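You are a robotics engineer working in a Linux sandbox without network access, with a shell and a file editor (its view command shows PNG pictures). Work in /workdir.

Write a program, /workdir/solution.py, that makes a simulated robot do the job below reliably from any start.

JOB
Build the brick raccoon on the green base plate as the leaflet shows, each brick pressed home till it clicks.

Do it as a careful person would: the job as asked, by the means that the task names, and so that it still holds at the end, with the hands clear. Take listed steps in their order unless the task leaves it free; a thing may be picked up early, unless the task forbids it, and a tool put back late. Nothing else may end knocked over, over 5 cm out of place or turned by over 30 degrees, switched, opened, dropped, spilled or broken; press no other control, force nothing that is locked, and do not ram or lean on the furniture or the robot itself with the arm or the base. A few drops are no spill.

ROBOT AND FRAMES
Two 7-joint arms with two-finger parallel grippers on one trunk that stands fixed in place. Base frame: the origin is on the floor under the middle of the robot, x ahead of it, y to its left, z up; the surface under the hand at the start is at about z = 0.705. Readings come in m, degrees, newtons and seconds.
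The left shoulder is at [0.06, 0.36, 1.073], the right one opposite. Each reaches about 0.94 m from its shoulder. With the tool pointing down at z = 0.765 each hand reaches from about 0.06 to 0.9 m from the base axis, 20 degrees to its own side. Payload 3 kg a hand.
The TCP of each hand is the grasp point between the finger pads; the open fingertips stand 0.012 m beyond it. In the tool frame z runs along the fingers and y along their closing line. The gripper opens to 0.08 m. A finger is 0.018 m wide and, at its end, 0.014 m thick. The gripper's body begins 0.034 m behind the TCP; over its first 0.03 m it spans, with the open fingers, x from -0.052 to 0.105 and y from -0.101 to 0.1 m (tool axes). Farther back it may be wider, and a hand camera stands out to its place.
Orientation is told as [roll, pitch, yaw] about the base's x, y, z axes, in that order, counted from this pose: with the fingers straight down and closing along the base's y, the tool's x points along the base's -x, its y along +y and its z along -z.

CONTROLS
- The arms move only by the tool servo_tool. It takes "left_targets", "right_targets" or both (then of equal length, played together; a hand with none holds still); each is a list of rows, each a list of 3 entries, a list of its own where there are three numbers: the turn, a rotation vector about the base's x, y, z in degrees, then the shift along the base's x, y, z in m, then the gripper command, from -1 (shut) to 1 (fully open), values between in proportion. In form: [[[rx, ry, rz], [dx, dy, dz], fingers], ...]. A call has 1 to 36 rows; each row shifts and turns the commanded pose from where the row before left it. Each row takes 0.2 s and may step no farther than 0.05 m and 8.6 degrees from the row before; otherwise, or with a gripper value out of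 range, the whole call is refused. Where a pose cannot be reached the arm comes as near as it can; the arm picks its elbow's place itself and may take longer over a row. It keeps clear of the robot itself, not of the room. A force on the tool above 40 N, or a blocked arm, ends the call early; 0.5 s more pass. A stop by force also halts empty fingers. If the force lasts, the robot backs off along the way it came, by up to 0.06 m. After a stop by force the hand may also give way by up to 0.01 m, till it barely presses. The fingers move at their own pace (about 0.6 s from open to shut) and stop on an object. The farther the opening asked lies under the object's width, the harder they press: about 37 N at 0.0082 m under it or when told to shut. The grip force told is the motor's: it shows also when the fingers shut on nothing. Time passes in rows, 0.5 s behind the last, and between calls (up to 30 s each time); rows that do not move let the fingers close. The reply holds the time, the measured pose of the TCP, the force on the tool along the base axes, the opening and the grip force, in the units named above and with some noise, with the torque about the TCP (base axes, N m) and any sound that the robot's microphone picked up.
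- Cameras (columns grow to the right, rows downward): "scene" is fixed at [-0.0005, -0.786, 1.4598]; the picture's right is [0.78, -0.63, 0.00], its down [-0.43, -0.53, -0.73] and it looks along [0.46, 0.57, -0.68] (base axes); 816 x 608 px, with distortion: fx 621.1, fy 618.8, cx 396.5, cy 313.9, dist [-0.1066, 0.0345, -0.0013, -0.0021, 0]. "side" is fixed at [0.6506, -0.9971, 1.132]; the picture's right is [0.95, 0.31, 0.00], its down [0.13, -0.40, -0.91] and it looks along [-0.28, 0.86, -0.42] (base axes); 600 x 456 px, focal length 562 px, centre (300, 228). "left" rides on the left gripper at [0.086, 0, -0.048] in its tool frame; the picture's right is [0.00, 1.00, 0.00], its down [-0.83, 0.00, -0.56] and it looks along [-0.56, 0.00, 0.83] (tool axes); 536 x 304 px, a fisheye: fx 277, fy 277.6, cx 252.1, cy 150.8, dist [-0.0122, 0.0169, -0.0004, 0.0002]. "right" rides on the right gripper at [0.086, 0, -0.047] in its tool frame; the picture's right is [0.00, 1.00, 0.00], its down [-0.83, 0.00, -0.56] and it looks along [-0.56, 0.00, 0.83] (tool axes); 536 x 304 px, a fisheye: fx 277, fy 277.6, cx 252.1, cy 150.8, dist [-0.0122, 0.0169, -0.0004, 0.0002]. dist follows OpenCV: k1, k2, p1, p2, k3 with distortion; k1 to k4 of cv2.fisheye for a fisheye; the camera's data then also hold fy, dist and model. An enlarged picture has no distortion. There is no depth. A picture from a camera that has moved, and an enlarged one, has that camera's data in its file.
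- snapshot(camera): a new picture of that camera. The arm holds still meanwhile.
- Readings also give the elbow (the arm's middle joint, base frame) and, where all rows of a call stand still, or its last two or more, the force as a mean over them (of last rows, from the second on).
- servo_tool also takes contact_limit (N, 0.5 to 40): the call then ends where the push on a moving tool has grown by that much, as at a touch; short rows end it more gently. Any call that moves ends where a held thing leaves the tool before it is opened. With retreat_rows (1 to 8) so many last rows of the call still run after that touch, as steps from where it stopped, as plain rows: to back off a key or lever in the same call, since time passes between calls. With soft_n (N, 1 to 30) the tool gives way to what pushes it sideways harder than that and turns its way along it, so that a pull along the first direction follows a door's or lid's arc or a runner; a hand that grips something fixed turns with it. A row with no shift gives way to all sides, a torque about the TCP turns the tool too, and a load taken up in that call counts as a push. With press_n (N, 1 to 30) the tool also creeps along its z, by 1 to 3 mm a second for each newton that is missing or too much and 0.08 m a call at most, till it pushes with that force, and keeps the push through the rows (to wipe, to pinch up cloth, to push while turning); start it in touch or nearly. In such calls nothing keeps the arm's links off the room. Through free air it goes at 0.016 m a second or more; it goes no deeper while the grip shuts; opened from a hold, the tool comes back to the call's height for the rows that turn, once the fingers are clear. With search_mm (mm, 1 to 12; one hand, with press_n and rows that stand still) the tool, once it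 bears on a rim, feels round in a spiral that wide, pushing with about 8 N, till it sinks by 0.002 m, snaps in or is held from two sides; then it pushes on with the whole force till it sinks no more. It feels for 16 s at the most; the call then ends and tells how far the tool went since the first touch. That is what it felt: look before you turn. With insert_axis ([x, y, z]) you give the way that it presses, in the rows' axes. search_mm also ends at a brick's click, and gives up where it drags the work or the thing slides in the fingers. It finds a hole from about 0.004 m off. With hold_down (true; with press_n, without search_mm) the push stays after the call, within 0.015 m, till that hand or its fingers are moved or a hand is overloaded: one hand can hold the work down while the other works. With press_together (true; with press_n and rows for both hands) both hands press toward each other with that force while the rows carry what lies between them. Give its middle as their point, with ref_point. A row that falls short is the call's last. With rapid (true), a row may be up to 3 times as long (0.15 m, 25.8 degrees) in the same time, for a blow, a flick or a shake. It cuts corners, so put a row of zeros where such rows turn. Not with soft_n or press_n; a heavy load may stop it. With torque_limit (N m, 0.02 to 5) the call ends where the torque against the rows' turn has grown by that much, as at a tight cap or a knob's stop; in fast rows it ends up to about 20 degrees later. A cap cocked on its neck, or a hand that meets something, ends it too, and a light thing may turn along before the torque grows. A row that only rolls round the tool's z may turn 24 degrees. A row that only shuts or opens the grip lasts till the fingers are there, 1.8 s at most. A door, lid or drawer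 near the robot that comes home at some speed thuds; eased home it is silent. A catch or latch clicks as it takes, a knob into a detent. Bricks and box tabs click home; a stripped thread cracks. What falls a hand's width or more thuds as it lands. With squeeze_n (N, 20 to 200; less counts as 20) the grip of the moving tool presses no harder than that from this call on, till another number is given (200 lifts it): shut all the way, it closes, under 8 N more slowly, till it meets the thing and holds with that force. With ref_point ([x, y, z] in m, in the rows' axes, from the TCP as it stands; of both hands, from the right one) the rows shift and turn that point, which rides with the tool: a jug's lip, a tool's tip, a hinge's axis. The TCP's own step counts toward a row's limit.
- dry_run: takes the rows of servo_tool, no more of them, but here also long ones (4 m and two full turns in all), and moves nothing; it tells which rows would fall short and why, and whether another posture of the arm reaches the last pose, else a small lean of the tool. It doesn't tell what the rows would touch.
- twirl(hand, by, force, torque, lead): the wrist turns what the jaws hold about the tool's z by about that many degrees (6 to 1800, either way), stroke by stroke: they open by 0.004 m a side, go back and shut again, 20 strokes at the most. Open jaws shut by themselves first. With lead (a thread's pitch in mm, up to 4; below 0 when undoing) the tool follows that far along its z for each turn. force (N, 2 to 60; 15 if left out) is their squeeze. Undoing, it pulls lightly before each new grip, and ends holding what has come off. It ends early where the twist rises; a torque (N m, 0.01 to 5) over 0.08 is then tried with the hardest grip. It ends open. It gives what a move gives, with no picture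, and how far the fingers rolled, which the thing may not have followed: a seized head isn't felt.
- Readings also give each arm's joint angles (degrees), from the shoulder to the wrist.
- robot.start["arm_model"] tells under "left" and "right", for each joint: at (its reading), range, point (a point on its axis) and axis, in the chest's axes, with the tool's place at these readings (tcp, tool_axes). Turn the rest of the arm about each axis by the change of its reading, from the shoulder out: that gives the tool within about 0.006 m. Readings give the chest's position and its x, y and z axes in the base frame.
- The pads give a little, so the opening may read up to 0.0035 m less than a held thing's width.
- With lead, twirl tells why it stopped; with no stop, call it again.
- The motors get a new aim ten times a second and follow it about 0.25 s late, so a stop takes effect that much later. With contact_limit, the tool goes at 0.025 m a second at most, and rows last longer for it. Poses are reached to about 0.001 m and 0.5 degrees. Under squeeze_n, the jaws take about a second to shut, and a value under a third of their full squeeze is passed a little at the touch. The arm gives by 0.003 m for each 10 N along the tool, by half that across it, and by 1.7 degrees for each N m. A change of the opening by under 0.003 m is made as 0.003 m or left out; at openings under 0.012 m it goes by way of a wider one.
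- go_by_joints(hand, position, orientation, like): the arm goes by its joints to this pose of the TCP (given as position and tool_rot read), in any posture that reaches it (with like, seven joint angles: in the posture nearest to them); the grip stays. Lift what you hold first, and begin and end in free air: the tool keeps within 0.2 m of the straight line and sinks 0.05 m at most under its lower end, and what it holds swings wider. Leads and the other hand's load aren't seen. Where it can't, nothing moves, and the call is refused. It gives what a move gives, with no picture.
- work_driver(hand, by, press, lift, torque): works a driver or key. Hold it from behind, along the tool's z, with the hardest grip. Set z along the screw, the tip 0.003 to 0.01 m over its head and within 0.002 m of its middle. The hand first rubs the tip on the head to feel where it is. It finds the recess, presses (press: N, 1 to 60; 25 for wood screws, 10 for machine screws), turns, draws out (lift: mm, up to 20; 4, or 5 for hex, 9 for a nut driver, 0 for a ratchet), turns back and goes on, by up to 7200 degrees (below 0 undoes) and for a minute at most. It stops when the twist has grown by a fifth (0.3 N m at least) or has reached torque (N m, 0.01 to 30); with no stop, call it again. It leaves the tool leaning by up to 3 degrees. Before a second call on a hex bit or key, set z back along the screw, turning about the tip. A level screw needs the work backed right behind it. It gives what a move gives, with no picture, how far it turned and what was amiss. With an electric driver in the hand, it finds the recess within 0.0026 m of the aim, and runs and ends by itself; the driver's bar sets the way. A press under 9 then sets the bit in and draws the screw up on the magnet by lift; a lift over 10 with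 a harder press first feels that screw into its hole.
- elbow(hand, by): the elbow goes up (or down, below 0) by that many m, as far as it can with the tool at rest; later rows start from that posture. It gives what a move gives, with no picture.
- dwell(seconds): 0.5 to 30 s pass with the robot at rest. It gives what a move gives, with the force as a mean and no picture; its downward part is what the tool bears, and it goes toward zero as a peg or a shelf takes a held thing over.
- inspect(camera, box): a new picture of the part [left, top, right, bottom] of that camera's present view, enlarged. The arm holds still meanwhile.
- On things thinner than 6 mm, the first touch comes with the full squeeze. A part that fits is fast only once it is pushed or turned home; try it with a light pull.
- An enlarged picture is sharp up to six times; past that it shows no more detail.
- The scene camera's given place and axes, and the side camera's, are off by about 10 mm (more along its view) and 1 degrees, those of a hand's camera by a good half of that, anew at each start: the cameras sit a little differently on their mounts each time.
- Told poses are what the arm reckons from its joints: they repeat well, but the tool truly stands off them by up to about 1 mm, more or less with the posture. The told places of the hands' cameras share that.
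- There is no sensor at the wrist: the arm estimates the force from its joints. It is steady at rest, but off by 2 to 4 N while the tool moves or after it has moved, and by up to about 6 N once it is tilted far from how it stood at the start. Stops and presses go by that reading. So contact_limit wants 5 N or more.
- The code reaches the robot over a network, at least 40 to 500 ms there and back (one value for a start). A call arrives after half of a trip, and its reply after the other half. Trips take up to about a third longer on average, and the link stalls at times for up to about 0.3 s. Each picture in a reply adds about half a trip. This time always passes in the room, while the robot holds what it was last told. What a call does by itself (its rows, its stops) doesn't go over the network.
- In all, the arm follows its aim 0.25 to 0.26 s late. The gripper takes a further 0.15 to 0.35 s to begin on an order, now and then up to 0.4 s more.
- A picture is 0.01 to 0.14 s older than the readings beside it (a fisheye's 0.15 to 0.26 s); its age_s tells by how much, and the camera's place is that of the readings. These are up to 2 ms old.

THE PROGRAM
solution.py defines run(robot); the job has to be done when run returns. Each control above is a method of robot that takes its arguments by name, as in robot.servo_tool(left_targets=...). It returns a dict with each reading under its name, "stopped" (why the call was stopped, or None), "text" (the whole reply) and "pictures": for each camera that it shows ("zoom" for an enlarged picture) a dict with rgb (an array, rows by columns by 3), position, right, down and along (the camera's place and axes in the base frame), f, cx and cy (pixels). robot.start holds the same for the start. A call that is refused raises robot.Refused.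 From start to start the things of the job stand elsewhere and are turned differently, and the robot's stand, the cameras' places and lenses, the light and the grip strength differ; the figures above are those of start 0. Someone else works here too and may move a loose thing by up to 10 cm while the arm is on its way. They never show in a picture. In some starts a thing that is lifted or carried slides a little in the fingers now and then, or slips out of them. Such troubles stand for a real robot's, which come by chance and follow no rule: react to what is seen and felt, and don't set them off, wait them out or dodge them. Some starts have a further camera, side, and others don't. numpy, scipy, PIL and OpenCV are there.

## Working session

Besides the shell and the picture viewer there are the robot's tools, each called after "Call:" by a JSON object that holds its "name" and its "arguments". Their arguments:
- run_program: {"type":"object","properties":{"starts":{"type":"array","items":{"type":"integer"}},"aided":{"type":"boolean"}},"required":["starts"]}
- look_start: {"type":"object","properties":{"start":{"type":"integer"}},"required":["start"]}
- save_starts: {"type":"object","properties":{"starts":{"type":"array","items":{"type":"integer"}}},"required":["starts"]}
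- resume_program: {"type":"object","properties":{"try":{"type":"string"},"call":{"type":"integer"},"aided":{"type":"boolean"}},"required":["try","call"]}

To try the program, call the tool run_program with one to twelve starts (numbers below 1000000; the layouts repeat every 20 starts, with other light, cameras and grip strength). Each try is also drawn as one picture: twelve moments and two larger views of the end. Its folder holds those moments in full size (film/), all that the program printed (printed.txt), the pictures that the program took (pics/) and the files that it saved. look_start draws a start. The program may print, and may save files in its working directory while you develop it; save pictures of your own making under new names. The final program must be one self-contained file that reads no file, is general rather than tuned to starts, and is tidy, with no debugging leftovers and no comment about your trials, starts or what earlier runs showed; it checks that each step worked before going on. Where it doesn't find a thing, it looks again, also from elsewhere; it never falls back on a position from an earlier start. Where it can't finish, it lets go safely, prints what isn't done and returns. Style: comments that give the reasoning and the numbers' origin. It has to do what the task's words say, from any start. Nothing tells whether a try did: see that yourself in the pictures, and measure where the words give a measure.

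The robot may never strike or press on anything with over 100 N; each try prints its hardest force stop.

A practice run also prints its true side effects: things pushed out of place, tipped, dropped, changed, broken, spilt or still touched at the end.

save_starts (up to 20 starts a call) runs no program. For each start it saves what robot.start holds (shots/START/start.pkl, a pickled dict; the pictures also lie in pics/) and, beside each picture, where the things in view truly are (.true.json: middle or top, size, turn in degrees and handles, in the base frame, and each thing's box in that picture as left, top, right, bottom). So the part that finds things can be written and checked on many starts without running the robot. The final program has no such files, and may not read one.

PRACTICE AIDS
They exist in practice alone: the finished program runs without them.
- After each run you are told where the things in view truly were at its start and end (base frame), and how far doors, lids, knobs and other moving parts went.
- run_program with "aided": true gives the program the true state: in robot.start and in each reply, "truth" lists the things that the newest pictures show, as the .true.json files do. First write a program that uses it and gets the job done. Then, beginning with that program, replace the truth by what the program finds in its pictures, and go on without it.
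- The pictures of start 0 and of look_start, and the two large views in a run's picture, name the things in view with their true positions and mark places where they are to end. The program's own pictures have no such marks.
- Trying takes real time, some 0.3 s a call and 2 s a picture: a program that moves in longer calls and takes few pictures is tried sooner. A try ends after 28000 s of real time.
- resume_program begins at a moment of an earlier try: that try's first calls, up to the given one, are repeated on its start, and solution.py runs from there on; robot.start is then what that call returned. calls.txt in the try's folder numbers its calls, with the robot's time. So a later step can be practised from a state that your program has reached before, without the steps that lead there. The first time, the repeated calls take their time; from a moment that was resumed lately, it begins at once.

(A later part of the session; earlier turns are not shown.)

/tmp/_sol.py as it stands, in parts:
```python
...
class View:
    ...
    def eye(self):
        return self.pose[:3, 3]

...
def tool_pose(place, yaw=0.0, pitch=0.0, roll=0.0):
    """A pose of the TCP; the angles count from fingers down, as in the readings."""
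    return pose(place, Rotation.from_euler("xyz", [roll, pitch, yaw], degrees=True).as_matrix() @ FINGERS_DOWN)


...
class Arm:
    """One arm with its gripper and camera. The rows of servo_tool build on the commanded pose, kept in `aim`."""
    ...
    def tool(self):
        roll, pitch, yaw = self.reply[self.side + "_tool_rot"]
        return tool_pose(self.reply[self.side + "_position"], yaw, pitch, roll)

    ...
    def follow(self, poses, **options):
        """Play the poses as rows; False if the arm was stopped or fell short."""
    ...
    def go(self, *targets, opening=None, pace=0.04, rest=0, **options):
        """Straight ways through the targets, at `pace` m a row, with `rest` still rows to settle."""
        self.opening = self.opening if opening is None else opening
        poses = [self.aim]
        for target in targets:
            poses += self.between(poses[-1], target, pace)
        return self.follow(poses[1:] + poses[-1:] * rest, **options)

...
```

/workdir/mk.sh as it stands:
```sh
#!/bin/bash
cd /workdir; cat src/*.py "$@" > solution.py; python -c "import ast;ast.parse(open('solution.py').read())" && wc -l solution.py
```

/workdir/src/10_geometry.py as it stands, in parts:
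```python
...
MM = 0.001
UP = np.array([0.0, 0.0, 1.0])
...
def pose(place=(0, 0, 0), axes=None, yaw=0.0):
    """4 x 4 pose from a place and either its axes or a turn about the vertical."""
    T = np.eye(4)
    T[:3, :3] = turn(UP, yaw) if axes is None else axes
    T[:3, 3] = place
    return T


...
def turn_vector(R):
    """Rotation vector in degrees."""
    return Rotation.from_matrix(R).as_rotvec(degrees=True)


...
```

Call:
{"name": "run_program", "arguments": {"starts": [2,5], "aided": true}}

```text
start 2: the program ran to its end; ended at 182 s after 86 calls; force stops 1, the hardest at 42 N; side effects: none; picture: runs/016_start2/film.png
truly, at the start (base frame, m): green base plate middle [0.581, -0.023, 0.71], turned -100.0 degrees; black two-by-three brick middle [0.582, -0.302, 0.722], turned -177.0 degrees; black two-by-three brick middle [0.475, -0.088, 0.717], turned 176.0 degrees; grey two-by-two brick middle [0.529, 0.271, 0.722], turned 87.0 degrees; grey two-by-six brick middle [0.461, -0.214, 0.722], turned 89.0 degrees; black two-by-two brick middle [0.433, 0.484, 0.717], turned 154.0 degrees; grey two-by-two brick middle [0.413, 0.069, 0.717], turned 54.0 degrees; white two-by-two brick middle [0.455, -0.314, 0.722], turned 27.0 degrees; grey two-by-two brick middle [0.605, -0.192, 0.722], turned 39.0 degrees; grey two-by-two brick middle [0.388, -0.037, 0.717], turned 89.0 degrees; grey two-by-two sloped brick middle [0.579, 0.409, 0.722], turned -22.0 degrees; white two-by-two brick middle [0.527, 0.21, 0.722], turned 89.0 degrees; grey two-by-two sloped brick middle [0.476, -0.478, 0.717], turned -108.0 degrees; black two-by-two sloped brick middle [0.523, -0.309, 0.722], turned 94.0 degrees; white two-by-six brick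 middle [0.592, 0.241, 0.722], turned -89.0 degrees; black two-by-two brick middle [0.576, -0.42, 0.722], turned 0.0 degrees
truly, at the end (base frame, m): green base plate middle [0.584, -0.021, 0.71], turned -99.0 degrees; black two-by-three brick middle [0.574, -0.036, 0.726], turned 171.0 degrees; black two-by-three brick middle [0.584, 0.028, 0.723], turned -9.0 degrees; grey two-by-two brick middle [0.529, 0.271, 0.722], turned 87.0 degrees; grey two-by-six brick middle [0.461, -0.214, 0.722], turned 89.0 degrees; black two-by-two brick middle [0.433, 0.484, 0.717], turned 154.0 degrees; grey two-by-two brick middle [0.413, 0.069, 0.717], turned 54.0 degrees; white two-by-two brick middle [0.455, -0.314, 0.722], turned 27.0 degrees; grey two-by-two brick middle [0.605, -0.192, 0.722], turned 39.0 degrees; grey two-by-two brick middle [0.388, -0.037, 0.717], turned 89.0 degrees; grey two-by-two sloped brick middle [0.579, 0.409, 0.722], turned -22.0 degrees; white two-by-two brick middle [0.527, 0.21, 0.722], turned 89.0 degrees; grey two-by-two sloped brick middle [0.476, -0.478, 0.717], turned -108.0 degrees; black two-by-two sloped brick middle [0.523, -0.309, 0.722], turned 94.0 degrees; white two-by-six brick middle [0.592, 0.241, 0.722], turned -89.0 degrees; black two-by-two brick middle [0.576, -0.42, 0.722], turned 0.0 degrees
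Not done: no click for step 2: black 2x3 at stud +1

start 5: the program ran to its end; ended at 206 s after 90 calls; force stops 1, the hardest at 41 N; side effects: none; picture: runs/016_start5/film.png
truly, at the start (base frame, m): green base plate middle [0.543, -0.053, 0.71], turned -156.0 degrees; black two-by-three brick middle [0.54, -0.303, 0.722], turned -91.0 degrees; black two-by-three brick middle [0.414, -0.369, 0.722], turned 91.0 degrees; grey two-by-two brick middle [0.479, 0.221, 0.722], turned 87.0 degrees; grey two-by-six brick middle [0.375, -0.011, 0.717], turned 120.0 degrees; black two-by-two brick middle [0.454, 0.471, 0.717], turned -123.0 degrees; grey two-by-two brick middle [0.393, 0.443, 0.717], turned -52.0 degrees; white two-by-two brick middle [0.433, -0.553, 0.717], turned 10.0 degrees; grey two-by-two brick middle [0.472, -0.231, 0.722], turned -87.0 degrees; grey two-by-two brick middle [0.397, -0.141, 0.717], turned 149.0 degrees; grey two-by-two sloped brick middle [0.47, 0.343, 0.722], turned 135.0 degrees; white two-by-two brick middle [0.558, 0.273, 0.722], turned -103.0 degrees; grey two-by-two sloped brick middle [0.536, -0.461, 0.722], turned 48.0 degrees; black two-by-two sloped brick middle [0.473, -0.359, 0.722], turned 94.0 degrees; white two-by-six brick middle [0.542, 0.191, 0.722], turned -89.0 degrees; black two-by-two brick middle [0.502, -0.167, 0.717], turned 50.0 degrees
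truly, at the end (base frame, m): green base plate middle [0.548, -0.049, 0.71], turned -157.0 degrees; black two-by-three brick middle [0.588, -0.023, 0.723], turned -67.0 degrees; black two-by-three brick middle [0.531, -0.048, 0.727], turned 114.0 degrees; grey two-by-two brick middle [0.479, 0.221, 0.722], turned 87.0 degrees; grey two-by-six brick middle [0.375, -0.011, 0.717], turned 120.0 degrees; black two-by-two brick middle [0.454, 0.471, 0.717], turned -123.0 degrees; grey two-by-two brick middle [0.393, 0.443, 0.717], turned -52.0 degrees; white two-by-two brick middle [0.433, -0.553, 0.717], turned 10.0 degrees; grey two-by-two brick middle [0.472, -0.231, 0.722], turned -87.0 degrees; grey two-by-two brick middle [0.397, -0.141, 0.717], turned 149.0 degrees; grey two-by-two sloped brick middle [0.47, 0.343, 0.722], turned 135.0 degrees; white two-by-two brick middle [0.558, 0.273, 0.722], turned -103.0 degrees; grey two-by-two sloped brick middle [0.536, -0.461, 0.722], turned 48.0 degrees; black two-by-two sloped brick middle [0.473, -0.359, 0.722], turned 94.0 degrees; white two-by-six brick middle [0.542, 0.191, 0.722], turned -89.0 degrees; black two-by-two brick middle [0.502, -0.167, 0.717], turned 50.0 degrees
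Not done: no click for step 2: black 2x3 at stud +1
```

```bash
cd /workdir; for s in 2 5; do tail -n +10 runs/016_start$s/log.txt | cut -c1-200 | grep -v "notice\|PLAN"; echo; done
```

```text
[36 68s] == FILL step 2: black 2x3 at stud -3
[43 115s]   pick True w 0.0308
[45 121s]   held q 0.83 [-0.98  0.3  -0.7 ] mm rot [ 0.08  0.18 -0.02] cpu 0.2
[45 121s]   track {} ('q 0.92', '(0.5810 -0.0225 0.7045 y-100.1)', 'tilt', [-0.1, -0.03], 'last 0.92') cpu 0.2
[49 127s]   held q 0.78 [0.31 0.16 0.07] mm rot [-0.04  0.54  0.08] cpu 0.2
[49 127s]   track {} ('q 0.88', '(0.5812 -0.0222 0.7044 y-100.1)', 'tilt', [-0.08, -0.02], 'last 0.88') cpu 0.2
[49 127s]   CHECK low black 2x3 seen gap [-0.09 -0.03 -6.7 ] mm rot [-0.03  0.36 -0.17] arm gap [-0.61  0.07 -6.68] mm rot [-0.01 -0.18 -0.25]
[50 128s]   servo right 3 {'press_n': 10} pos [0.5818, 0.027, 0.7325] F [-0.4, -1.4, 9.6] w 0.0308 
[50 128s]   TOUCH [-1.13  1.08 -2.87] mm rot [-0.21 -0.27 -0.35]
[51 130s]   servo right 3 {'press_n': 15} pos [0.5825, 0.0274, 0.7318] F [-0.2, -3.7, 14.5] w 0.0308 
[52 131s]   servo right 3 {'press_n': 20} pos [0.5825, 0.0274, 0.7291] F [-1.0, -4.2, 16.9] w 0.0308 heard: click
[52 131s]   press True end-seat (tool axes) [-1.73  1.6   0.53] mm rot [-0.31  0.03 -0.35]
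[53 131s]   held q 0.81 [ 0.63  0.12 -0.36] mm rot [ 0.01 -0.06  0.08] cpu 0.2
[53 131s]   track {} ('q 0.87', '(0.5823 -0.0211 0.7043 y-99.9)', 'tilt', [-0.06, -0.01], 'last 0.87') cpu 0.1
[53 131s]   CHECK home black 2x3 seen gap [-0.16  0.27 -0.04] mm rot [-0.27 -0.07 -0.07] arm gap [-1.73  1.6   0.53] mm rot [-0.31  0.03 -0.35]
[56 134s]   track {} ('q 0.86', '(0.5821 -0.0218 0.7048 y-99.9)', 'tilt', [-0.06, -0.02], 'last 0.80') cpu 0.2
[56 134s] == FILL step 2: black 2x3 at stud +1
[62 148s]   pick True w 0.0308
[64 151s]   held q 0.82 [-0.73  0.48 -0.54] mm rot [ 0.03 -0.76 -0.01] cpu 0.2
[64 151s]   track {} ('q 0.87', '(0.5826 -0.0220 0.7045 y-99.8)', 'tilt', [-0.04, 0.01], 'last 0.61') cpu 0.2
[68 156s]   held q 0.79 [ 0.45 -0.12 -0.53] mm rot [ 0.    0.22 -0.05] cpu 0.2
[68 156s]   track {} ('q 0.84', '(0.5827 -0.0221 0.7046 y-99.8)', 'tilt', [-0.04, -0.05], 'last 0.36') cpu 0.2
[68 156s]   CHECK low black 2x3 seen gap [ 1.36  0.06 -6.13] mm rot [-0.49  0.42 -0.29] arm gap [ 0.61 -0.11 -5.69] mm rot [-0.5   0.15 -0.26]
[69 158s]   servo right 3 {'press_n': 10} pos [0.5713, -0.036, 0.734] F [-2.3, 0.1, 9.6] w 0.0308 
[69 158s]   TOUCH [ 0.02  0.7  -4.1 ] mm rot [-0.5  -0.25 -0.16]
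[70 159s]   servo right 3 {'press_n': 15} pos [0.5718, -0.0357, 0.7338] F [-4.4, -0.5, 16.1] w 0.0308 
[71 161s]   servo right 3 {'press_n': 20} pos [0.5721, -0.0355, 0.7337] F [-4.6, -1.2, 20.3] w 0.0308 
[72 162s]   servo right 3 {'press_n': 25} pos [0.5724, -0.0354, 0.7336] F [-2.3, -1.5, 23.0] w 0.0308 
[73 163s]   servo right 3 {'press_n': 30} pos [0.5725, -0.0353, 0.7336] F [-6.7, -3.3, 31.5] w 0.0308 
[74 164s]   servo right 3 {'press_n': 30} pos [0.5726, -0.0353, 0.7335] F [-7.2, -3.6, 31.9] w 0.0308 
[75 166s]   servo right 3 {} pos [0.5727, -0.035, 0.7335] F [-6.8, -3.4, 31.3] w 0.0308 
[76 167s]   servo right 3 {} pos [0.5727, -0.035, 0.7334] F [-7.6, -3.7, 33.7] w 0.0308 
[77 168s]   servo right 3 {} pos [0.5728, -0.0349, 0.7334] F [-6.4, -3.4, 33.0] w 0.0308 
[78 169s]   servo right 3 {} pos [0.573, -0.0348, 0.7333] F [-7.5, -4.0, 35.3] w 0.0308 
[79 170s]   servo right 3 {} pos [0.573, -0.0348, 0.7333] F [-7.9, -3.3, 38.1] w 0.0308 
[80 172s]   servo right 3 {} pos [0.5731, -0.0348, 0.7332] F [-8.3, -3.4, 37.9] w 0.0308 
[81 173s]   servo right 3 {} pos [0.5731, -0.0348, 0.7332] F [-7.8, -3.4, 38.6] w 0.0308 
[82 174s]   servo right 3 {} pos [0.5741, -0.0353, 0.7323] F [-0.7, 0.4, 3.3] w 0.0308 stops so far: 1, the hardest at 42 N | stopped in row 3 (right hand): the force on the tool passed its limit at 4
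[82 174s]   press False end-seat (tool axes) [-2.64  1.87 -2.43] mm rot [-0.7  -0.45 -0.26]
[83 174s]   held q 0.78 [ 0.53 -0.03 -0.7 ] mm rot [ 0.13  0.05 -0.07] cpu 0.1
[83 174s]   track {} ('q 0.85', '(0.5848 -0.0207 0.7044 y-99.6)', 'tilt', [-0.04, -0.03], 'last 0.43') cpu 0.2
[83 174s]   CHECK home black 2x3 seen gap [-0.21  0.4  -3.23] mm rot [-0.57 -0.37 -0.11] arm gap [-2.64  1.87 -2.43] mm rot [-0.7  -0.45 -0.26]
[84 176s]   servo right 2 {} pos [0.5741, -0.0355, 0.7322] F [-0.7, 0.4, 1.6] w 0.039 stops so far: 1, the hardest at 42 N
[85 177s]   servo right 2 {} pos [0.5739, -0.035, 0.7625] F [-0.4, -0.2, 0.7] w 0.039 stops so far: 1, the hardest at 42 N
[86 182s]   servo right 19 {} pos [0.419, -0.4991, 1.05] F [2.4, 2.1, -1.3] w 0.039 stops so far: 1, the hardest at 42 N

[36 76s] == FILL step 2: black 2x3 at stud -3
[45 128s]   pick True w 0.0308
[47 131s]   held q 0.84 [-0.65  0.34 -0.69] mm rot [ 0.05 -0.23 -0.14] cpu 0.2
[47 131s]   track {} ('q 0.89', '(0.5427 -0.0524 0.7053 y-156.4)', 'tilt', [0.07, -0.0], 'last 0.89') cpu 0.2
[51 137s]   held q 0.85 [ 0.34 -0.32 -0.67] mm rot [ 0.03 -0.71 -0.15] cpu 0.2
[51 137s]   track {} ('q 0.88', '(0.5428 -0.0523 0.7055 y-156.4)', 'tilt', [0.05, 0.07], 'last 0.88') cpu 0.2
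[51 137s]   CHECK low black 2x3 seen gap [ 0.1  -0.09 -7.29] mm rot [ 0.22 -0.46  0.15] arm gap [-0.24  0.1  -6.75] mm rot [0.11 0.23 0.29]
[52 140s]   servo right 3 {'press_n': 10} pos [0.5839, -0.0262, 0.7335] F [-0.1, -1.2, 7.3] w 0.0308 
[52 140s]   TOUCH [-0.12  0.05 -2.95] mm rot [0.11 0.13 0.29]
[53 141s]   servo right 3 {'press_n': 15} pos [0.5845, -0.0258, 0.7334] F [-0.2, -2.0, 14.8] w 0.0308 
[54 143s]   servo right 3 {'press_n': 20} pos [0.5846, -0.0255, 0.7307] F [-1.0, -3.0, 15.0] w 0.0308 
[55 144s]   servo right 3 {'press_n': 25} pos [0.5857, -0.025, 0.7305] F [-4.9, -4.6, 26.8] w 0.0308 heard: click
[55 144s]   press True end-seat (tool axes) [-0.51 -2.08  0.05] mm rot [ 0.22 -0.17  0.19]
[56 144s]   held q 0.82 [ 0.4  -0.34 -0.33] mm rot [-0.06 -0.24 -0.04] cpu 0.2
[56 144s]   track {} ('q 0.87', '(0.5448 -0.0512 0.7054 y-156.5)', 'tilt', [-0.01, 0.08], 'last 0.87') cpu 0.2
[56 144s]   CHECK home black 2x3 seen gap [-0.08 -0.04 -0.28] mm rot [ 0.26 -0.45  0.03] arm gap [-0.51 -2.08  0.05] mm rot [ 0.22 -0.17  0.19]
[59 149s]   track {} ('q 0.88', '(0.5450 -0.0508 0.7052 y-156.5)', 'tilt', [0.09, 0.02], 'last 0.85') cpu 0.2
[59 149s] == FILL step 2: black 2x3 at stud +1
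[66 165s]   pick True w 0.0308
[68 169s]   held q 0.84 [ 0.41  0.4  -0.66] mm rot [ 0.08 -0.06 -0.08] cpu 0.2
[68 169s]   track {} ('q 0.88', '(0.5449 -0.0508 0.7055 y-156.5)', 'tilt', [0.15, -0.02], 'last 0.80') cpu 0.3
[72 175s]   held q 0.83 [ 0.04 -0.06 -0.08] mm rot [ 0.05 -0.74 -0.12] cpu 0.2
[72 175s]   track {} ('q 0.87', '(0.5449 -0.0509 0.7055 y-156.6)', 'tilt', [0.14, -0.03], 'last 0.79') cpu 0.2
[72 175s]   CHECK low black 2x3 seen gap [-1.32 -0.05 -7.33] mm rot [-0.06 -0.79 -0.26] arm gap [-1.04  0.04 -7.22] mm rot [-0.1  -0.03 -0.1 ]
[73 178s]   servo right 3 {'press_n': 10} pos [0.527, -0.0481, 0.7348] F [-1.8, 1.9, 7.9] w 0.0308 
[73 178s]   TOUCH [-1.24 -0.26 -4.02] mm rot [-0.1   0.17 -0.  ]
[74 179s]   servo right 3 {'press_n': 15} pos [0.5281, -0.0475, 0.7348] F [-2.9, 3.3, 13.9] w 0.0308 
[75 180s]   servo right 3 {'press_n': 20} pos [0.5284, -0.0472, 0.7348] F [-2.4, 0.1, 17.8] w 0.0308 
[76 182s]   servo right 3 {'press_n': 25} pos [0.5285, -0.0472, 0.7348] F [-5.6, 0.4, 26.3] w 0.0308 
[77 183s]   servo right 3 {'press_n': 30} pos [0.5286, -0.0473, 0.7347] F [-6.4, -0.5, 29.3] w 0.0308 
[78 185s]   servo right 3 {'press_n': 30} pos [0.5288, -0.047, 0.7346] F [-5.7, -1.9, 28.9] w 0.0308 
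[79 186s]   servo right 3 {} pos [0.5289, -0.047, 0.7346] F [-5.2, -1.1, 29.2] w 0.0308 
[80 188s]   servo right 3 {} pos [0.5292, -0.0467, 0.7345] F [-4.1, 0.6, 29.6] w 0.0308 
[81 189s]   servo right 3 {} pos [0.5294, -0.0468, 0.7345] F [-4.6, -2.8, 31.0] w 0.0308 
[82 191s]   servo right 3 {} pos [0.5295, -0.0468, 0.7344] F [-4.4, -2.6, 33.0] w 0.0308 
[83 192s]   servo right 3 {} pos [0.5296, -0.0467, 0.7343] F [-4.7, -2.9, 36.1] w 0.0308 
[84 194s]   servo right 3 {} pos [0.5298, -0.0468, 0.7342] F [-4.9, -0.6, 35.5] w 0.0308 
[85 195s]   servo right 3 {} pos [0.53, -0.0466, 0.7341] F [-5.6, -3.4, 38.1] w 0.0308 
[86 197s]   servo right 3 {} pos [0.5309, -0.0462, 0.734] F [0.1, 1.3, 3.9] w 0.0308 stops so far: 1, the hardest at 41 N | stopped in row 3 (right hand): the force on the tool passed its limit at 41 
[86 197s]   press False end-seat (tool axes) [-1.43 -4.59 -3.22] mm rot [ 0.8  -0.04 -0.1 ]
[87 197s]   held q 0.77 [ 0.22 -0.41 -0.8 ] mm rot [-0.36 -0.64  0.25] cpu 0.2
[87 197s]   track {} ('q 0.86', '(0.5472 -0.0494 0.7056 y-156.6)', 'tilt', [0.13, -0.04], 'last 0.81') cpu 0.2
[87 197s]   CHECK home black 2x3 seen gap [-1.   -2.52 -3.98] mm rot [ 0.43 -0.69  0.07] arm gap [-1.43 -4.59 -3.22] mm rot [ 0.8  -0.04 -0.1 ]
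[88 200s]   servo right 2 {} pos [0.5308, -0.0465, 0.7339] F [-0.2, 0.6, 2.3] w 0.0386 stops so far: 1, the hardest at 41 N
[89 201s]   servo right 2 {} pos [0.5309, -0.0468, 0.7629] F [0.9, 0.8, 1.1] w 0.0386 stops so far: 1, the hardest at 41 N
[90 206s]   servo right 18 {} pos [0.4197, -0.5014, 1.05] F [0.4, 1.4, 1.2] w 0.0386 stops so far: 1, the hardest at 41 N
```

```bash
cd /workdir && for s in 2 5; do tail -n 45 runs/016_start$s/verbose.txt | cut -c1-200 | head -36; echo; done
```

```text
[29 59s] right 16 {} tool [ 510.  -112.7 1010.4] aim-tool [ 1.21 -0.08 -0.4 ] [0.  0.2 0. ] F [2.8 0.8 0. ] w 0.08 True
[31 62s] right 10 {} tool [ 510.1 -322.6 1010.3] aim-tool [ 1.11 -0.18 -0.3 ] [0.  0.2 0. ] F [ 2.4 -1.   0.1] w 0.08 True
[33 64s] right 10 {} tool [ 509.5 -532.2 1010. ] aim-tool [ 1.71 -0.58  0.  ] [0.  0.2 0. ] F [ 2.9  0.3 -0.7] w 0.08 True
[35 68s] right 12 {} tool [ 599.7 -272.8 1050.1] aim-tool [ 1.51  0.02 -0.1 ] [-0.1  0.   0.2] F [ 1.4 -0.9 -0.3] w 0.08 True
[37 104s] right 26 {} tool [471.7 -87.6 814.8] aim-tool [ 2.71 -1.16 -1.18] [-0.1   0.01 -0.14] F [2.  0.3 1.1] w 0.041 True
[39 109s] right 6 {} tool [472.8 -88.3 749.7] aim-tool [ 1.93 -0.66 -0.81] [-0.1   0.01 -0.06] F [ 2.2 -0.7 -0.2] w 0.041 True
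[40 110s] right 3 {} tool [473.9 -88.6 749.3] aim-tool [ 2.76 -1.03 -1.21] [-0.2   0.02 -0.12] F [ 1.  -0.4 -0.8] w 0.041 True
[41 111s] right 3 {} tool [474.9 -89.3 749.4] aim-tool [ 2.59 -0.69 -1.72] [-0.3   0.02 -0.19] F [ 0.7 -0.7 -1. ] w 0.041 True
[42 113s] right 3 {'contact_limit': 9} tool [475.  -89.  722.8] aim-tool [ 2.33 -0.66 -1.13] [-0.02 -0.3  -0.25] F [0.9 0.5 0.6] w 0.041 True
[43 115s] right 2 {} tool [475. -89. 723.] aim-tool [ 2.33 -0.66 -1.33] [-0.02 -0.2  -0.25] F [1.5 0.4 1.3] w 0.0308 True
[44 121s] right 29 {} tool [577.9  26.3 761.2] aim-tool [ 3.81 -0.42 -1.09] [-0.02 -0.1  -0.25] F [ 1.1 -0.5 -0.6] w 0.0308 True
[46 124s] right 3 {'contact_limit': 8} tool [581.   25.9 736.2] aim-tool [ 3.32 -0.19 -1.17] [ 0.    0.08 -0.  ] F [ 2.  -1.  -0.2] w 0.0308 True
[47 125s] right 3 {'contact_limit': 8} tool [580.1  26.4 736.3] aim-tool [ 3.73 -0.46 -1.35] [0.02 0.25 0.25] F [ 2.  -1.  -0.5] w 0.0308 True
[48 127s] right 3 {'contact_limit': 8} tool [581.1  26.1 736.3] aim-tool [ 3.15 -0.43 -1.52] [ 0.04  0.43 -0.  ] F [ 2.2 -0.3 -0.4] w 0.0308 True
[50 128s] right 3 {'press_n': 10} tool [581.8  27.  732.5] aim-tool [ 2.45 -1.33  2.28] [-0.14  0.56 -0.1 ] F [-0.4 -1.4  9.6] w 0.0308 True
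[51 130s] right 3 {'press_n': 15} tool [582.5  27.4 731.8] aim-tool [-0.7 -0.4  0.7] [-0.15 -0.28  0.1 ] F [-0.2 -3.7 14.5] w 0.0308 True
[52 131s] right 3 {'press_n': 20} tool [582.5  27.4 729.1] aim-tool [0.  0.  2.7] [ 0.   0.  -0.1] F [-1.  -4.2 16.9] w 0.0308 True
[54 133s] right 2 {} tool [582.5  27.8 729. ] aim-tool [ 0.  -0.4  0.1] [ 0.  0. -0.] F [ 1.4 -1.5 -0.2] w 0.039 True
[55 134s] right 2 {} tool [580.8  25.6 748.2] aim-tool [0. 0. 0.] [0. 0. 0.] F [ 1.1 -0.6 -0.8] w 0.039 False
[57 138s] right 14 {} tool [ 581.4 -302.6  819. ] aim-tool [ 0.27 -0.25 -0.36] [-0.    0.01  0.08] F [1.6 0.  1.2] w 0.0421 True
[59 143s] right 6 {} tool [ 582.  -300.9  753.8] aim-tool [ 0.24 -0.94 -0.14] [0.   0.   0.22] F [ 1.7 -1.6 -0.2] w 0.0421 True
[60 144s] right 3 {} tool [ 582.6 -301.5  753.7] aim-tool [-0.12 -1.27 -0.18] [ 0.    0.   -0.06] F [ 1.2 -1.2 -0.5] w 0.0421 True
[61 146s] right 3 {'contact_limit': 9} tool [ 582.1 -302.4  728.3] aim-tool [ 0.02 -0.71 -0.32] [ 0.   -0.1   0.15] F [ 0.1 -0.7  0.5] w 0.0421 True
[62 148s] right 2 {} tool [ 582.1 -302.4  728.4] aim-tool [ 0.02 -0.71 -0.42] [ 0.   -0.1   0.15] F [ 0.1 -0.7  0.5] w 0.0308 True
[63 151s] right 12 {} tool [571.5 -34.6 760.5] aim-tool [-0.04 -1.58 -0.39] [-0.1   0.02 -0.27] F [1.5 1.7 0.1] w 0.0308 True
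[65 154s] right 3 {'contact_limit': 8} tool [571.2 -37.  736.7] aim-tool [-0.09 -1.26 -0.69] [ 0.1   0.04 -0.03] F [-0.2  0.9  1.5] w 0.0308 True
[66 155s] right 3 {'contact_limit': 8} tool [571.3 -37.  736.8] aim-tool [-0.24 -0.95 -1.09] [0.3  0.06 0.21] F [-0.2  0.9  1.5] w 0.0308 True
[67 156s] right 3 {'contact_limit': 8} tool [570.6 -36.7 735.6] aim-tool [ 0.3  -0.93 -0.28] [-0.22 -0.   -0.04] F [-0.3  0.7  1.1] w 0.0308 True
[69 158s] right 3 {'press_n': 10} tool [571.3 -36.  734. ] aim-tool [-0.4  -1.63  1.32] [-0.15  0.39  0.06] F [-2.3  0.1  9.6] w 0.0308 True
[70 159s] right 3 {'press_n': 15} tool [571.8 -35.7 733.8] aim-tool [-0.5 -0.3  0.2] [ 0.13  0.18 -0.  ] F [-4.4 -0.5 16.1] w 0.0308 True
[71 161s] right 3 {'press_n': 20} tool [572.1 -35.5 733.7] aim-tool [-0.3 -0.2  0.1] [-0.23 -0.16  0.  ] F [-4.6 -1.2 20.3] w 0.0308 True
[72 162s] right 3 {'press_n': 25} tool [572.4 -35.4 733.6] aim-tool [-0.3 -0.1  0.1] [-0.02 -0.1  -0.1 ] F [-2.3 -1.5 23. ] w 0.0308 True
[73 163s] right 3 {'press_n': 30} tool [572.5 -35.3 733.6] aim-tool [-0.1 -0.1  0. ] [0. 0. 0.] F [-6.7 -3.3 31.5] w 0.0308 True
[74 164s] right 3 {'press_n': 30} tool [572.6 -35.3 733.5] aim-tool [-0.1  0.   0.1] [0.02 0.1  0.  ] F [-7.2 -3.6 31.9] w 0.0308 True
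[75 166s] right 3 {} tool [572.7 -35.  733.5] aim-tool [-0.1 -0.3 -0.7] [0. 0. 0.] F [-6.8 -3.4 31.3] w 0.0308 True
[76 167s] right 3 {} tool [572.7 -35.  733.4] aim-tool [-0.1 -0.3 -1.3] [0. 0. 0.] F [-7.6 -3.7 33.7] w 0.0308 True

[35 76s] right 12 {} tool [ 561.9 -301.9 1049.6] aim-tool [ 1.11 -0.5   0.4 ] [ 0.  -0.1  0. ] F [0.3 0.2 0.9] w 0.08 True
[37 111s] right 16 {} tool [ 538.7 -302.2  818.7] aim-tool [ 0.61 -0.66  0.45] [0.09 0.1  0.04] F [1.  0.1 2.2] w 0.041 True
[39 116s] right 9 {} tool [ 412.5 -369.1  819.2] aim-tool [ 1.09 -0.18 -0.04] [ 0.2   0.1  -0.05] F [1.1 0.8 0.9] w 0.041 True
[41 121s] right 9 {} tool [ 538.6 -301.4  755. ] aim-tool [ 0.85 -0.67 -0.43] [ 0.    0.1  -0.09] F [-0.2 -0.4  2.3] w 0.041 True
[42 122s] right 3 {} tool [ 539.1 -302.6  754. ] aim-tool [ 1.21 -0.14  0.14] [ 0.    0.2  -0.18] F [ 0.1 -0.3  2.4] w 0.041 True
[43 124s] right 3 {} tool [ 539.3 -301.7  755.1] aim-tool [ 1.36 -0.51 -0.39] [ 0.    0.3  -0.27] F [ 0.7 -0.7  2.5] w 0.041 True
[44 126s] right 3 {'contact_limit': 9} tool [ 540.4 -302.8  729. ] aim-tool [ 0.42  0.22 -0.32] [0.   0.2  0.14] F [ 1.2 -0.1  1.8] w 0.041 True
[45 128s] right 2 {} tool [ 540.4 -302.8  729.2] aim-tool [ 0.42  0.22 -0.52] [0.   0.2  0.24] F [1.1 0.1 2.1] w 0.0308 True
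[46 131s] right 13 {} tool [583.3 -25.4 760.5] aim-tool [ 0.44 -0.38  0.13] [-0.13  0.05  0.11] F [-0.4  0.5  0.9] w 0.0308 True
[48 134s] right 3 {'contact_limit': 8} tool [583.8 -26.1 737.7] aim-tool [ 0.64 -0.57 -0.51] [ 0.1  -0.16 -0.  ] F [-0.2 -0.4  2. ] w 0.0308 True
[49 136s] right 3 {'contact_limit': 8} tool [584.2 -26.6 736.4] aim-tool [ 0.43 -0.27  0.14] [-0.19 -0.16 -0.11] F [-0.9  0.8  2.5] w 0.0308 True
[50 137s] right 3 {'contact_limit': 8} tool [583.8 -26.1 737.3] aim-tool [ 0.62 -0.47 -0.11] [-0.02  0.04  0.18] F [ 0.2 -0.2  2.2] w 0.0308 True
[52 140s] right 3 {'press_n': 10} tool [583.9 -26.2 733.5] aim-tool [ 0.52 -0.37  3.69] [-0.11  0.    0.18] F [-0.1 -1.2  7.3] w 0.0308 True
[53 141s] right 3 {'press_n': 15} tool [584.5 -25.8 733.4] aim-tool [-0.6 -0.4  0.1] [-0.08  0.18 -0.  ] F [-0.2 -2.  14.8] w 0.0308 True
[54 143s] right 3 {'press_n': 20} tool [584.6 -25.5 730.7] aim-tool [-0.1 -0.3  2.7] [0. 0. 0.] F [-1. -3. 15.] w 0.0308 True
[55 144s] right 3 {'press_n': 25} tool [585.7 -25.  730.5] aim-tool [-1.1 -0.5  0.2] [-0.24 -0.21 -0.1 ] F [-4.9 -4.6 26.8] w 0.0308 True
[57 147s] right 2 {} tool [586.  -24.5 730.5] aim-tool [-0.3 -0.5  0. ] [0.32 0.03 0.1 ] F [ 1.1 -0.4  1.7] w 0.0386 True
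[58 149s] right 2 {} tool [583.8 -26.9 748.3] aim-tool [0. 0. 0.] [0. 0. 0.] F [ 0.4 -0.1  1.8] w 0.0386 False
[60 154s] right 16 {} tool [ 413.8 -368.4  819.1] aim-tool [-0.22 -0.19 -0.12] [ 0.   -0.01 -0.28] F [0.3 0.5 1.7] w 0.0417 True
[62 158s] right 6 {} tool [ 413.2 -368.1  755.3] aim-tool [ 0.37 -0.5  -0.77] [ 0.    0.   -0.28] F [0.  2.3 2.1] w 0.0417 True
[63 159s] right 3 {} tool [ 414.1 -368.4  754.1] aim-tool [-0.15 -0.7  -0.33] [ 0.    0.   -0.05] F [-0.8  2.2  2.5] w 0.0417 True
[64 160s] right 3 {} tool [ 412.7 -369.4  754.3] aim-tool [ 0.72  0.1  -0.1 ] [ 0.    0.   -0.33] F [-0.8  2.4  1.6] w 0.0417 True
[65 163s] right 3 {'contact_limit': 9} tool [ 414.3 -368.1  729.1] aim-tool [-0.01 -0.4  -0.17] [ 0.  -0.1 -0.1] F [1.4 0.4 3.3] w 0.0417 True
[66 165s] right 2 {} tool [ 414.2 -368.2  729.2] aim-tool [ 0.09 -0.3  -0.27] [ 0.  -0.1 -0.1] F [1.5 0.4 3.3] w 0.0308 True
[67 169s] right 14 {} tool [527.1 -48.6 761.3] aim-tool [ 0.05 -1.22 -0.67] [-0.05 -0.13 -0.03] F [-0.5  0.   0.7] w 0.0308 True
[69 172s] right 3 {'contact_limit': 8} tool [527.5 -50.  737. ] aim-tool [-0.19 -0.56 -0.39] [-0.04 -0.24 -0.13] F [-0.2  0.9  3.2] w 0.0308 True
[70 174s] right 3 {'contact_limit': 8} tool [527.4 -50.  737.1] aim-tool [-0.34  0.11 -0.2 ] [ 0.18  0.18 -0.23] F [0.  0.9 3.1] w 0.0308 True
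[71 175s] right 3 {'contact_limit': 8} tool [526.8 -48.4 738. ] aim-tool [ 0.11 -0.82 -0.92] [ 0.18  0.07 -0.34] F [0.6 1.8 3.5] w 0.0308 True
[73 178s] right 3 {'press_n': 10} tool [527.  -48.1 734.8] aim-tool [-0.09 -1.12  2.28] [ 0.37  0.15 -0.24] F [-1.8  1.9  7.9] w 0.0308 True
[74 179s] right 3 {'press_n': 15} tool [528.1 -47.5 734.8] aim-tool [-1.1 -0.6  0. ] [ 0.05  0.13 -0.  ] F [-2.9  3.3 13.9] w 0.0308 True
[75 180s] right 3 {'press_n': 20} tool [528.4 -47.2 734.8] aim-tool [-0.3 -0.3  0. ] [-0.18 -0.08 -0.1 ] F [-2.4  0.1 17.8] w 0.0308 True
[76 182s] right 3 {'press_n': 25} tool [528.5 -47.2 734.8] aim-tool [-0.1  0.   0. ] [-0.22  0.01 -0.1 ] F [-5.6  0.4 26.3] w 0.0308 True
[77 183s] right 3 {'press_n': 30} tool [528.6 -47.3 734.7] aim-tool [-0.1  0.1  0.1] [-0.04  0.09  0.  ] F [-6.4 -0.5 29.3] w 0.0308 True
[78 185s] right 3 {'press_n': 30} tool [528.8 -47.  734.6] aim-tool [-0.2 -0.3  0.1] [0.09 0.04 0.  ] F [-5.7 -1.9 28.9] w 0.0308 True
[79 186s] right 3 {} tool [528.9 -47.  734.6] aim-tool [-0.1  0.  -0.7] [-0.13  0.05  0.1 ] F [-5.2 -1.1 29.2] w 0.0308 True
[80 188s] right 3 {} tool [529.2 -46.7 734.5] aim-tool [-0.4 -0.3 -1.3] [-0.13  0.05 -0.1 ] F [-4.1  0.6 29.6] w 0.0308 True
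```

```bash
cd /workdir && cat > dev/e7.py <<'E'
np.set_printoptions(precision=2,suppress=True,linewidth=200)
def run(robot):
    rng=np.random.default_rng(1); out=open('log.txt','w')
    arms=[Arm(robot,'left'),Arm(robot,'right')]
    arms[0].go(tool_pose((0.42,0.5,1.05)))
    arm=arms[1]; res={}
    for trial in range(10):
        if trial==5:
            arm.go(tool_pose((0.42,-0.5,1.05))); arm=arms[0]
        goal=tool_pose((rng.uniform(.45,.62),rng.uniform(-.08,.08),rng.uniform(.78,.88)),rng.uniform(-70,70))
        far=pose(rng.uniform(-.06,.06,3)*[1,1,0]+[0,0,.05])@goal
        err=lambda: (arm.tool[:3,3]-goal[:3,3])*1000
        for mode in 'ABCD':
            arm.go(far,pose(0.03*UP)@goal,rest=2); h=[err()]
            def step(z,gain=1.0,rot=False,n=2):
                d=(goal[:3,3]+z*MM*UP-arm.tool[:3,3])*[gain,gain,1]
                R=goal[:3,:3]@arm.tool[:3,:3].T if rot else np.eye(3)
                arm.go(pose(arm.aim[:3,3]+d,R@arm.aim[:3,:3]),rest=n); h.append(err())
            if mode=='A':      # position only, level
                step(6,rot=True)
                for k in range(4): step(6)
                step(3)
            if mode=='B':      # staircase
                step(12,rot=True)
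                for z in (9,7.5,6.2,5.2,3): step(z)
            if mode=='C':      # staircase with lower gain
                step(12,rot=True)
                for z in (9,7.5,6.2,5.2,3): step(z,0.7)
            if mode=='D':      # dither on the way down
                step(12,rot=True)
                for z in (8,6.5,5.2):
                    d=(goal[:3,3]+z*MM*UP-arm.tool[:3,3]); a=arm.aim
                    ps=[pose(d*min(1,(k+1)/8)+1.5*MM*(1-(k+1)/12)*np.array([np.cos(k*np.pi/2),np.sin(k*np.pi/2),0]))@a for k in range(12)]
                    arm.follow(ps+ps[-1:]); h.append(err())
                arm.go(pose(-2.2*MM*UP)@arm.aim,rest=2); h.append(err())
            print(trial,mode,' '.join('(%.1f %.1f %.1f)'%tuple(e) for e in h),turn_vector(arm.tool[:3,:3]@goal[:3,:3].T),file=out,flush=True)
            res.setdefault(mode,[]).append([np.hypot(*e[:2]) for e in h])
    for m,v in res.items(): print(m,'mean',np.mean(v,0),'max',np.max(v,0),file=out,flush=True)
E
./mk.sh dev/e7.py
```

```text
1571 solution.py
```

Call:
{"name": "run_program", "arguments": {"starts": [2], "aided": true}}

```text
start 2: the program ran to its end; ended at 439 s after 272 calls; force stops 0; side effects: none; picture: runs/017_start2/film.png
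truly, at the start (base frame, m): green base plate middle [0.581, -0.023, 0.71], turned -100.0 degrees; black two-by-three brick middle [0.582, -0.302, 0.722], turned -177.0 degrees; black two-by-three brick middle [0.475, -0.088, 0.717], turned 176.0 degrees; grey two-by-two brick middle [0.529, 0.271, 0.722], turned 87.0 degrees; grey two-by-six brick middle [0.461, -0.214, 0.722], turned 89.0 degrees; black two-by-two brick middle [0.433, 0.484, 0.717], turned 154.0 degrees; grey two-by-two brick middle [0.413, 0.069, 0.717], turned 54.0 degrees; white two-by-two brick middle [0.455, -0.314, 0.722], turned 27.0 degrees; grey two-by-two brick middle [0.605, -0.192, 0.722], turned 39.0 degrees; grey two-by-two brick middle [0.388, -0.037, 0.717], turned 89.0 degrees; grey two-by-two sloped brick middle [0.579, 0.409, 0.722], turned -22.0 degrees; white two-by-two brick middle [0.527, 0.21, 0.722], turned 89.0 degrees; grey two-by-two sloped brick middle [0.476, -0.478, 0.717], turned -108.0 degrees; black two-by-two sloped brick middle [0.523, -0.309, 0.722], turned 94.0 degrees; white two-by-six brick middle [0.592, 0.241, 0.722], turned -89.0 degrees; black two-by-two brick middle [0.576, -0.42, 0.722], turned 0.0 degrees
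truly, at the end (base frame, m): green base plate middle [0.581, -0.023, 0.71], turned -100.0 degrees; black two-by-three brick middle [0.582, -0.302, 0.722], turned -177.0 degrees; black two-by-three brick middle [0.475, -0.088, 0.717], turned 176.0 degrees; grey two-by-two brick middle [0.529, 0.271, 0.722], turned 87.0 degrees; grey two-by-six brick middle [0.461, -0.214, 0.722], turned 89.0 degrees; black two-by-two brick middle [0.433, 0.484, 0.717], turned 154.0 degrees; grey two-by-two brick middle [0.413, 0.069, 0.717], turned 54.0 degrees; white two-by-two brick middle [0.455, -0.314, 0.722], turned 27.0 degrees; grey two-by-two brick middle [0.605, -0.192, 0.722], turned 39.0 degrees; grey two-by-two brick middle [0.388, -0.037, 0.717], turned 89.0 degrees; grey two-by-two sloped brick middle [0.579, 0.409, 0.722], turned -22.0 degrees; white two-by-two brick middle [0.527, 0.21, 0.722], turned 89.0 degrees; grey two-by-two sloped brick middle [0.476, -0.478, 0.717], turned -108.0 degrees; black two-by-two sloped brick middle [0.523, -0.309, 0.722], turned 94.0 degrees; white two-by-six brick middle [0.592, 0.241, 0.722], turned -89.0 degrees; black two-by-two brick middle [0.576, -0.42, 0.722], turned 0.0 degrees
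```

```bash
cd /workdir && cat $(ls -d runs/* | tail -1)/log.txt
```

```text
0 A (0.6 0.5 29.4) (-0.1 -0.2 5.9) (-0.1 -0.1 6.0) (-0.1 -0.1 6.0) (0.4 0.2 6.2) (0.4 0.3 6.2) (-0.2 -0.4 3.1) [ 0.05  0.09 -0.11]
0 B (0.6 0.5 29.2) (-0.1 0.4 11.9) (-0.0 0.7 9.2) (0.4 -1.1 7.6) (-0.5 0.4 6.2) (0.1 -0.3 5.1) (-0.0 -0.3 3.1) [ 0.05  0.09 -0.11]
0 C (0.1 0.5 29.0) (0.6 0.5 12.4) (-0.1 -0.1 9.0) (0.1 -0.3 7.7) (-0.0 -0.5 6.3) (-0.8 0.5 5.5) (0.6 0.4 1.8) [ 0.05  0.09 -0.11]
0 D (0.4 0.1 29.3) (0.2 0.6 12.4) (0.5 0.3 7.8) (-0.0 -0.3 6.6) (-0.7 -0.1 4.8) (-0.8 0.3 3.0) [ 0.05  0.09 -0.11]
1 A (0.4 0.9 29.0) (-0.4 -0.0 5.5) (-0.3 -0.1 6.7) (1.1 -0.0 5.9) (-0.2 -0.0 5.6) (-0.1 -0.0 6.5) (-0.1 0.2 3.1) [ 0.08  0.06 -0.09]
1 B (0.7 0.5 29.4) (-0.4 0.5 11.6) (0.2 -0.3 9.5) (0.2 -0.2 7.6) (-0.5 0.3 5.7) (0.2 -0.4 5.6) (0.3 -0.0 3.4) [ 0.08  0.06 -0.09]
1 C (0.7 0.6 29.3) (-0.2 0.1 12.2) (-0.5 0.1 9.0) (0.0 0.1 7.6) (0.2 -0.1 6.4) (0.1 0.3 5.0) (-0.1 0.1 2.9) [ 0.08  0.06 -0.09]
1 D (0.5 0.8 30.0) (0.3 0.4 12.1) (-0.1 -0.7 8.3) (0.1 -0.0 6.1) (-0.3 0.8 5.4) (-0.4 0.9 3.5) [ 0.08  0.06 -0.09]
2 A (0.8 0.7 30.4) (-0.0 0.2 6.4) (-0.1 0.1 5.5) (-0.0 0.5 6.4) (1.1 -0.7 5.6) (-0.8 0.6 6.1) (0.3 0.2 3.1) [ 0.1  -0.02 -0.04]
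2 B (1.0 1.1 30.5) (-0.5 0.4 12.0) (0.1 -0.3 8.9) (0.1 0.0 8.1) (0.2 -0.3 6.0) (-0.8 0.5 4.8) (0.6 -0.4 3.5) [ 0.1  -0.02 -0.04]
2 C (0.4 1.6 30.8) (-0.5 -0.1 11.7) (-0.0 0.4 8.6) (0.8 -0.3 8.0) (-0.1 0.3 6.2) (-0.0 0.3 6.2) (0.7 -0.3 2.6) [ 0.1  -0.02 -0.04]
2 D (0.7 1.6 30.9) (-0.4 0.3 11.5) (0.1 0.5 8.4) (0.4 -0.8 7.3) (-0.6 0.7 4.4) (-0.3 0.7 2.3) [ 0.1  -0.02 -0.04]
3 A (0.3 2.4 30.9) (0.3 -0.4 5.7) (-0.1 0.5 5.9) (0.5 -0.1 5.8) (-0.4 0.6 6.9) (-0.1 -1.1 5.7) (-0.2 0.3 2.8) [-0.09  0.04 -0.03]
3 B (0.2 2.2 31.2) (0.4 -0.4 11.7) (-0.4 0.4 8.7) (0.6 -0.1 7.8) (-0.3 0.3 6.0) (0.5 -0.2 5.3) (-0.4 0.2 2.8) [ 0.18 -0.09 -0.03]
3 C (1.2 2.2 31.5) (-0.8 -0.1 11.7) (0.2 -0.8 8.5) (-0.3 0.7 7.5) (0.7 0.3 6.2) (0.1 -0.6 5.5) (-0.9 -0.0 3.4) [-0.23  0.22 -0.03]
3 D (0.6 1.6 31.2) (-0.2 -0.2 11.7) (0.5 0.5 8.2) (0.2 -0.1 6.7) (-0.6 -0.1 5.2) (-0.5 -0.1 2.8) [-0.09  0.04 -0.03]
4 A (0.2 2.1 30.4) (-0.0 0.0 5.9) (0.1 0.0 6.1) (0.1 0.0 6.0) (0.1 0.0 6.0) (0.1 0.0 6.0) (-0.0 0.0 3.1) [ 0.08  0.06 -0.12]
4 B (0.1 1.8 30.3) (0.8 -0.3 12.6) (-0.4 0.7 8.7) (0.2 -0.7 7.8) (-0.2 0.8 5.7) (-0.1 -0.7 5.8) (-0.4 0.5 2.6) [ 0.08  0.06 -0.12]
4 C (0.4 1.3 30.6) (0.1 1.0 12.4) (0.2 -0.5 8.9) (-0.6 0.3 7.0) (0.4 -0.6 6.0) (-0.4 0.3 5.9) (0.2 -0.5 3.0) [ 0.08  0.06 -0.12]
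4 D (0.6 2.4 31.1) (-0.2 -0.7 11.5) (0.3 -0.3 8.5) (-0.3 0.3 7.1) (0.8 0.1 5.0) (0.6 0.1 3.1) [ 0.08  0.06 -0.12]
5 A (0.6 -0.2 30.7) (-0.2 -0.2 6.2) (-0.1 -0.2 6.3) (-0.2 -0.1 5.3) (0.5 0.6 6.2) (-0.1 -0.0 6.5) (-0.1 -0.0 2.7) [-0.29  0.13 -0.11]
5 B (-0.3 -0.5 30.5) (0.6 -0.2 12.4) (-0.2 0.7 9.4) (0.1 -0.1 7.3) (0.1 -0.3 6.1) (0.1 -0.0 5.2) (0.1 -0.0 3.4) [ 0.08 -0.21 -0.11]
5 C (-0.5 -0.5 30.9) (0.2 -0.6 12.3) (-0.2 0.1 9.3) (-0.0 0.2 6.7) (-0.0 0.2 6.8) (0.1 0.2 5.5) (-0.0 0.3 2.9) [-0.29  0.13 -0.11]
5 D (-0.3 -0.7 30.8) (-0.1 0.5 12.6) (-0.2 -0.4 8.2) (0.4 0.1 6.7) (0.1 0.1 4.5) (-0.1 0.1 2.5) [ 0.08 -0.21 -0.11]
6 A (-0.5 -1.1 31.7) (0.2 0.7 5.3) (-0.6 -0.2 6.6) (0.8 0.2 5.6) (-0.6 -0.1 6.7) (0.3 -0.9 5.8) (0.1 0.7 2.7) [-0.    0.1  -0.13]
6 B (-0.1 -1.0 31.4) (-0.6 0.3 12.1) (0.4 -0.7 8.6) (0.1 0.8 7.7) (-0.4 0.1 6.9) (0.1 -0.4 4.3) (0.1 -0.5 3.6) [-0.    0.1  -0.13]
6 C (-0.5 -1.2 31.4) (0.2 0.6 12.4) (-0.5 -0.2 9.3) (0.5 0.6 7.0) (-0.3 -0.3 6.0) (0.5 -0.9 5.0) (0.1 0.1 3.7) [-0.    0.1  -0.13]
6 D (-0.2 -1.2 31.5) (-0.6 0.2 11.7) (0.2 -0.0 8.3) (0.4 0.4 6.1) (-0.4 -0.4 6.1) (-0.4 -0.1 3.8) [-0.    0.1   0.07]
7 A (-1.1 -0.4 31.5) (0.1 -0.6 6.1) (0.7 -0.0 6.0) (-0.5 -0.0 6.1) (0.2 0.7 6.1) (0.4 -0.8 5.9) (-0.6 -0.0 3.1) [0.14 0.   0.07]
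7 B (-0.8 -0.6 31.9) (-0.2 -0.5 10.9) (0.6 0.2 10.1) (-1.0 -0.0 6.7) (0.7 0.4 6.8) (-0.1 -0.6 4.9) (0.6 0.2 2.9) [0.14 0.   0.17]
7 C (-1.6 -1.2 31.4) (0.8 0.2 12.3) (0.3 0.8 8.6) (0.4 -0.9 7.6) (-0.3 -0.0 6.6) (-0.5 0.1 4.4) (-0.1 -0.0 3.2) [0.14 0.   0.17]
7 D (-1.4 -1.1 31.9) (0.5 -0.1 11.2) (-0.0 -0.0 7.9) (-0.2 0.4 7.1) (0.6 -0.2 4.7) (0.6 -0.3 2.7) [0.14 0.   0.17]
8 A (-0.8 -0.1 31.1) (-0.7 -0.6 6.4) (-0.1 0.2 5.5) (0.3 -0.1 6.3) (0.3 -0.1 6.3) (0.3 -0.1 6.3) (-0.1 0.1 2.6) [-0.01 -0.1  -0.07]
8 B (-1.1 -0.6 32.1) (-0.2 -0.3 11.0) (0.3 0.6 10.2) (-0.2 -0.1 6.9) (-0.2 -0.1 5.8) (1.2 -0.1 5.8) (-1.1 -0.0 3.2) [0.11 0.09 0.03]
8 C (-1.0 -0.0 32.0) (0.2 -0.0 12.1) (0.6 -0.1 8.9) (0.3 -0.2 7.6) (-0.4 -0.2 6.2) (-0.4 0.1 5.1) (0.4 -0.7 3.1) [0.11 0.09 0.03]
8 D (-0.9 -0.2 32.4) (0.4 -0.2 12.2) (0.3 -0.2 8.2) (0.1 -0.2 5.8) (-0.1 0.8 5.7) (-0.1 0.4 3.4) [0.11 0.09 0.03]
9 A (-1.0 -0.8 32.2) (0.1 0.7 6.4) (0.2 -0.9 6.5) (-0.2 0.3 5.6) (-0.1 0.3 5.6) (0.7 -0.2 6.5) (-0.6 0.3 2.6) [ 0.03  0.5  -0.03]
9 B (-1.0 -0.9 32.2) (0.7 0.6 12.8) (0.1 -0.6 8.8) (-0.6 0.2 7.6) (0.1 0.1 6.3) (0.3 0.1 4.8) (0.0 0.2 2.9) [ 0.37 -0.18 -0.03]
9 C (-0.4 0.0 32.6) (0.0 -0.8 12.7) (-0.1 0.0 8.6) (-0.1 -0.2 7.6) (-0.2 -0.2 6.2) (0.7 0.8 4.7) (-0.4 -0.3 3.4) [ 0.    0.   -0.03]
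9 D (-0.6 -0.2 32.9) (0.1 0.0 12.2) (0.1 -0.8 8.1) (0.0 -0.3 6.5) (0.2 0.0 5.0) (0.1 0.1 2.4) [ 0.    0.   -0.03]
A mean [1.24 0.47 0.39 0.48 0.53 0.59 0.36] max [2.39 0.92 0.92 1.14 1.25 1.13 0.69]
B mean [1.24 0.63 0.61 0.57 0.46 0.57 0.48] max [2.18 0.94 0.82 1.14 0.84 1.22 1.09]
C mean [1.25 0.64 0.47 0.51 0.42 0.6  0.48] max [2.49 1.02 0.86 0.99 0.78 1.08 0.87]
D mean [1.27 0.49 0.49 0.38 0.62 0.55] max [2.48 0.72 0.8  0.84 0.98 0.94]
```

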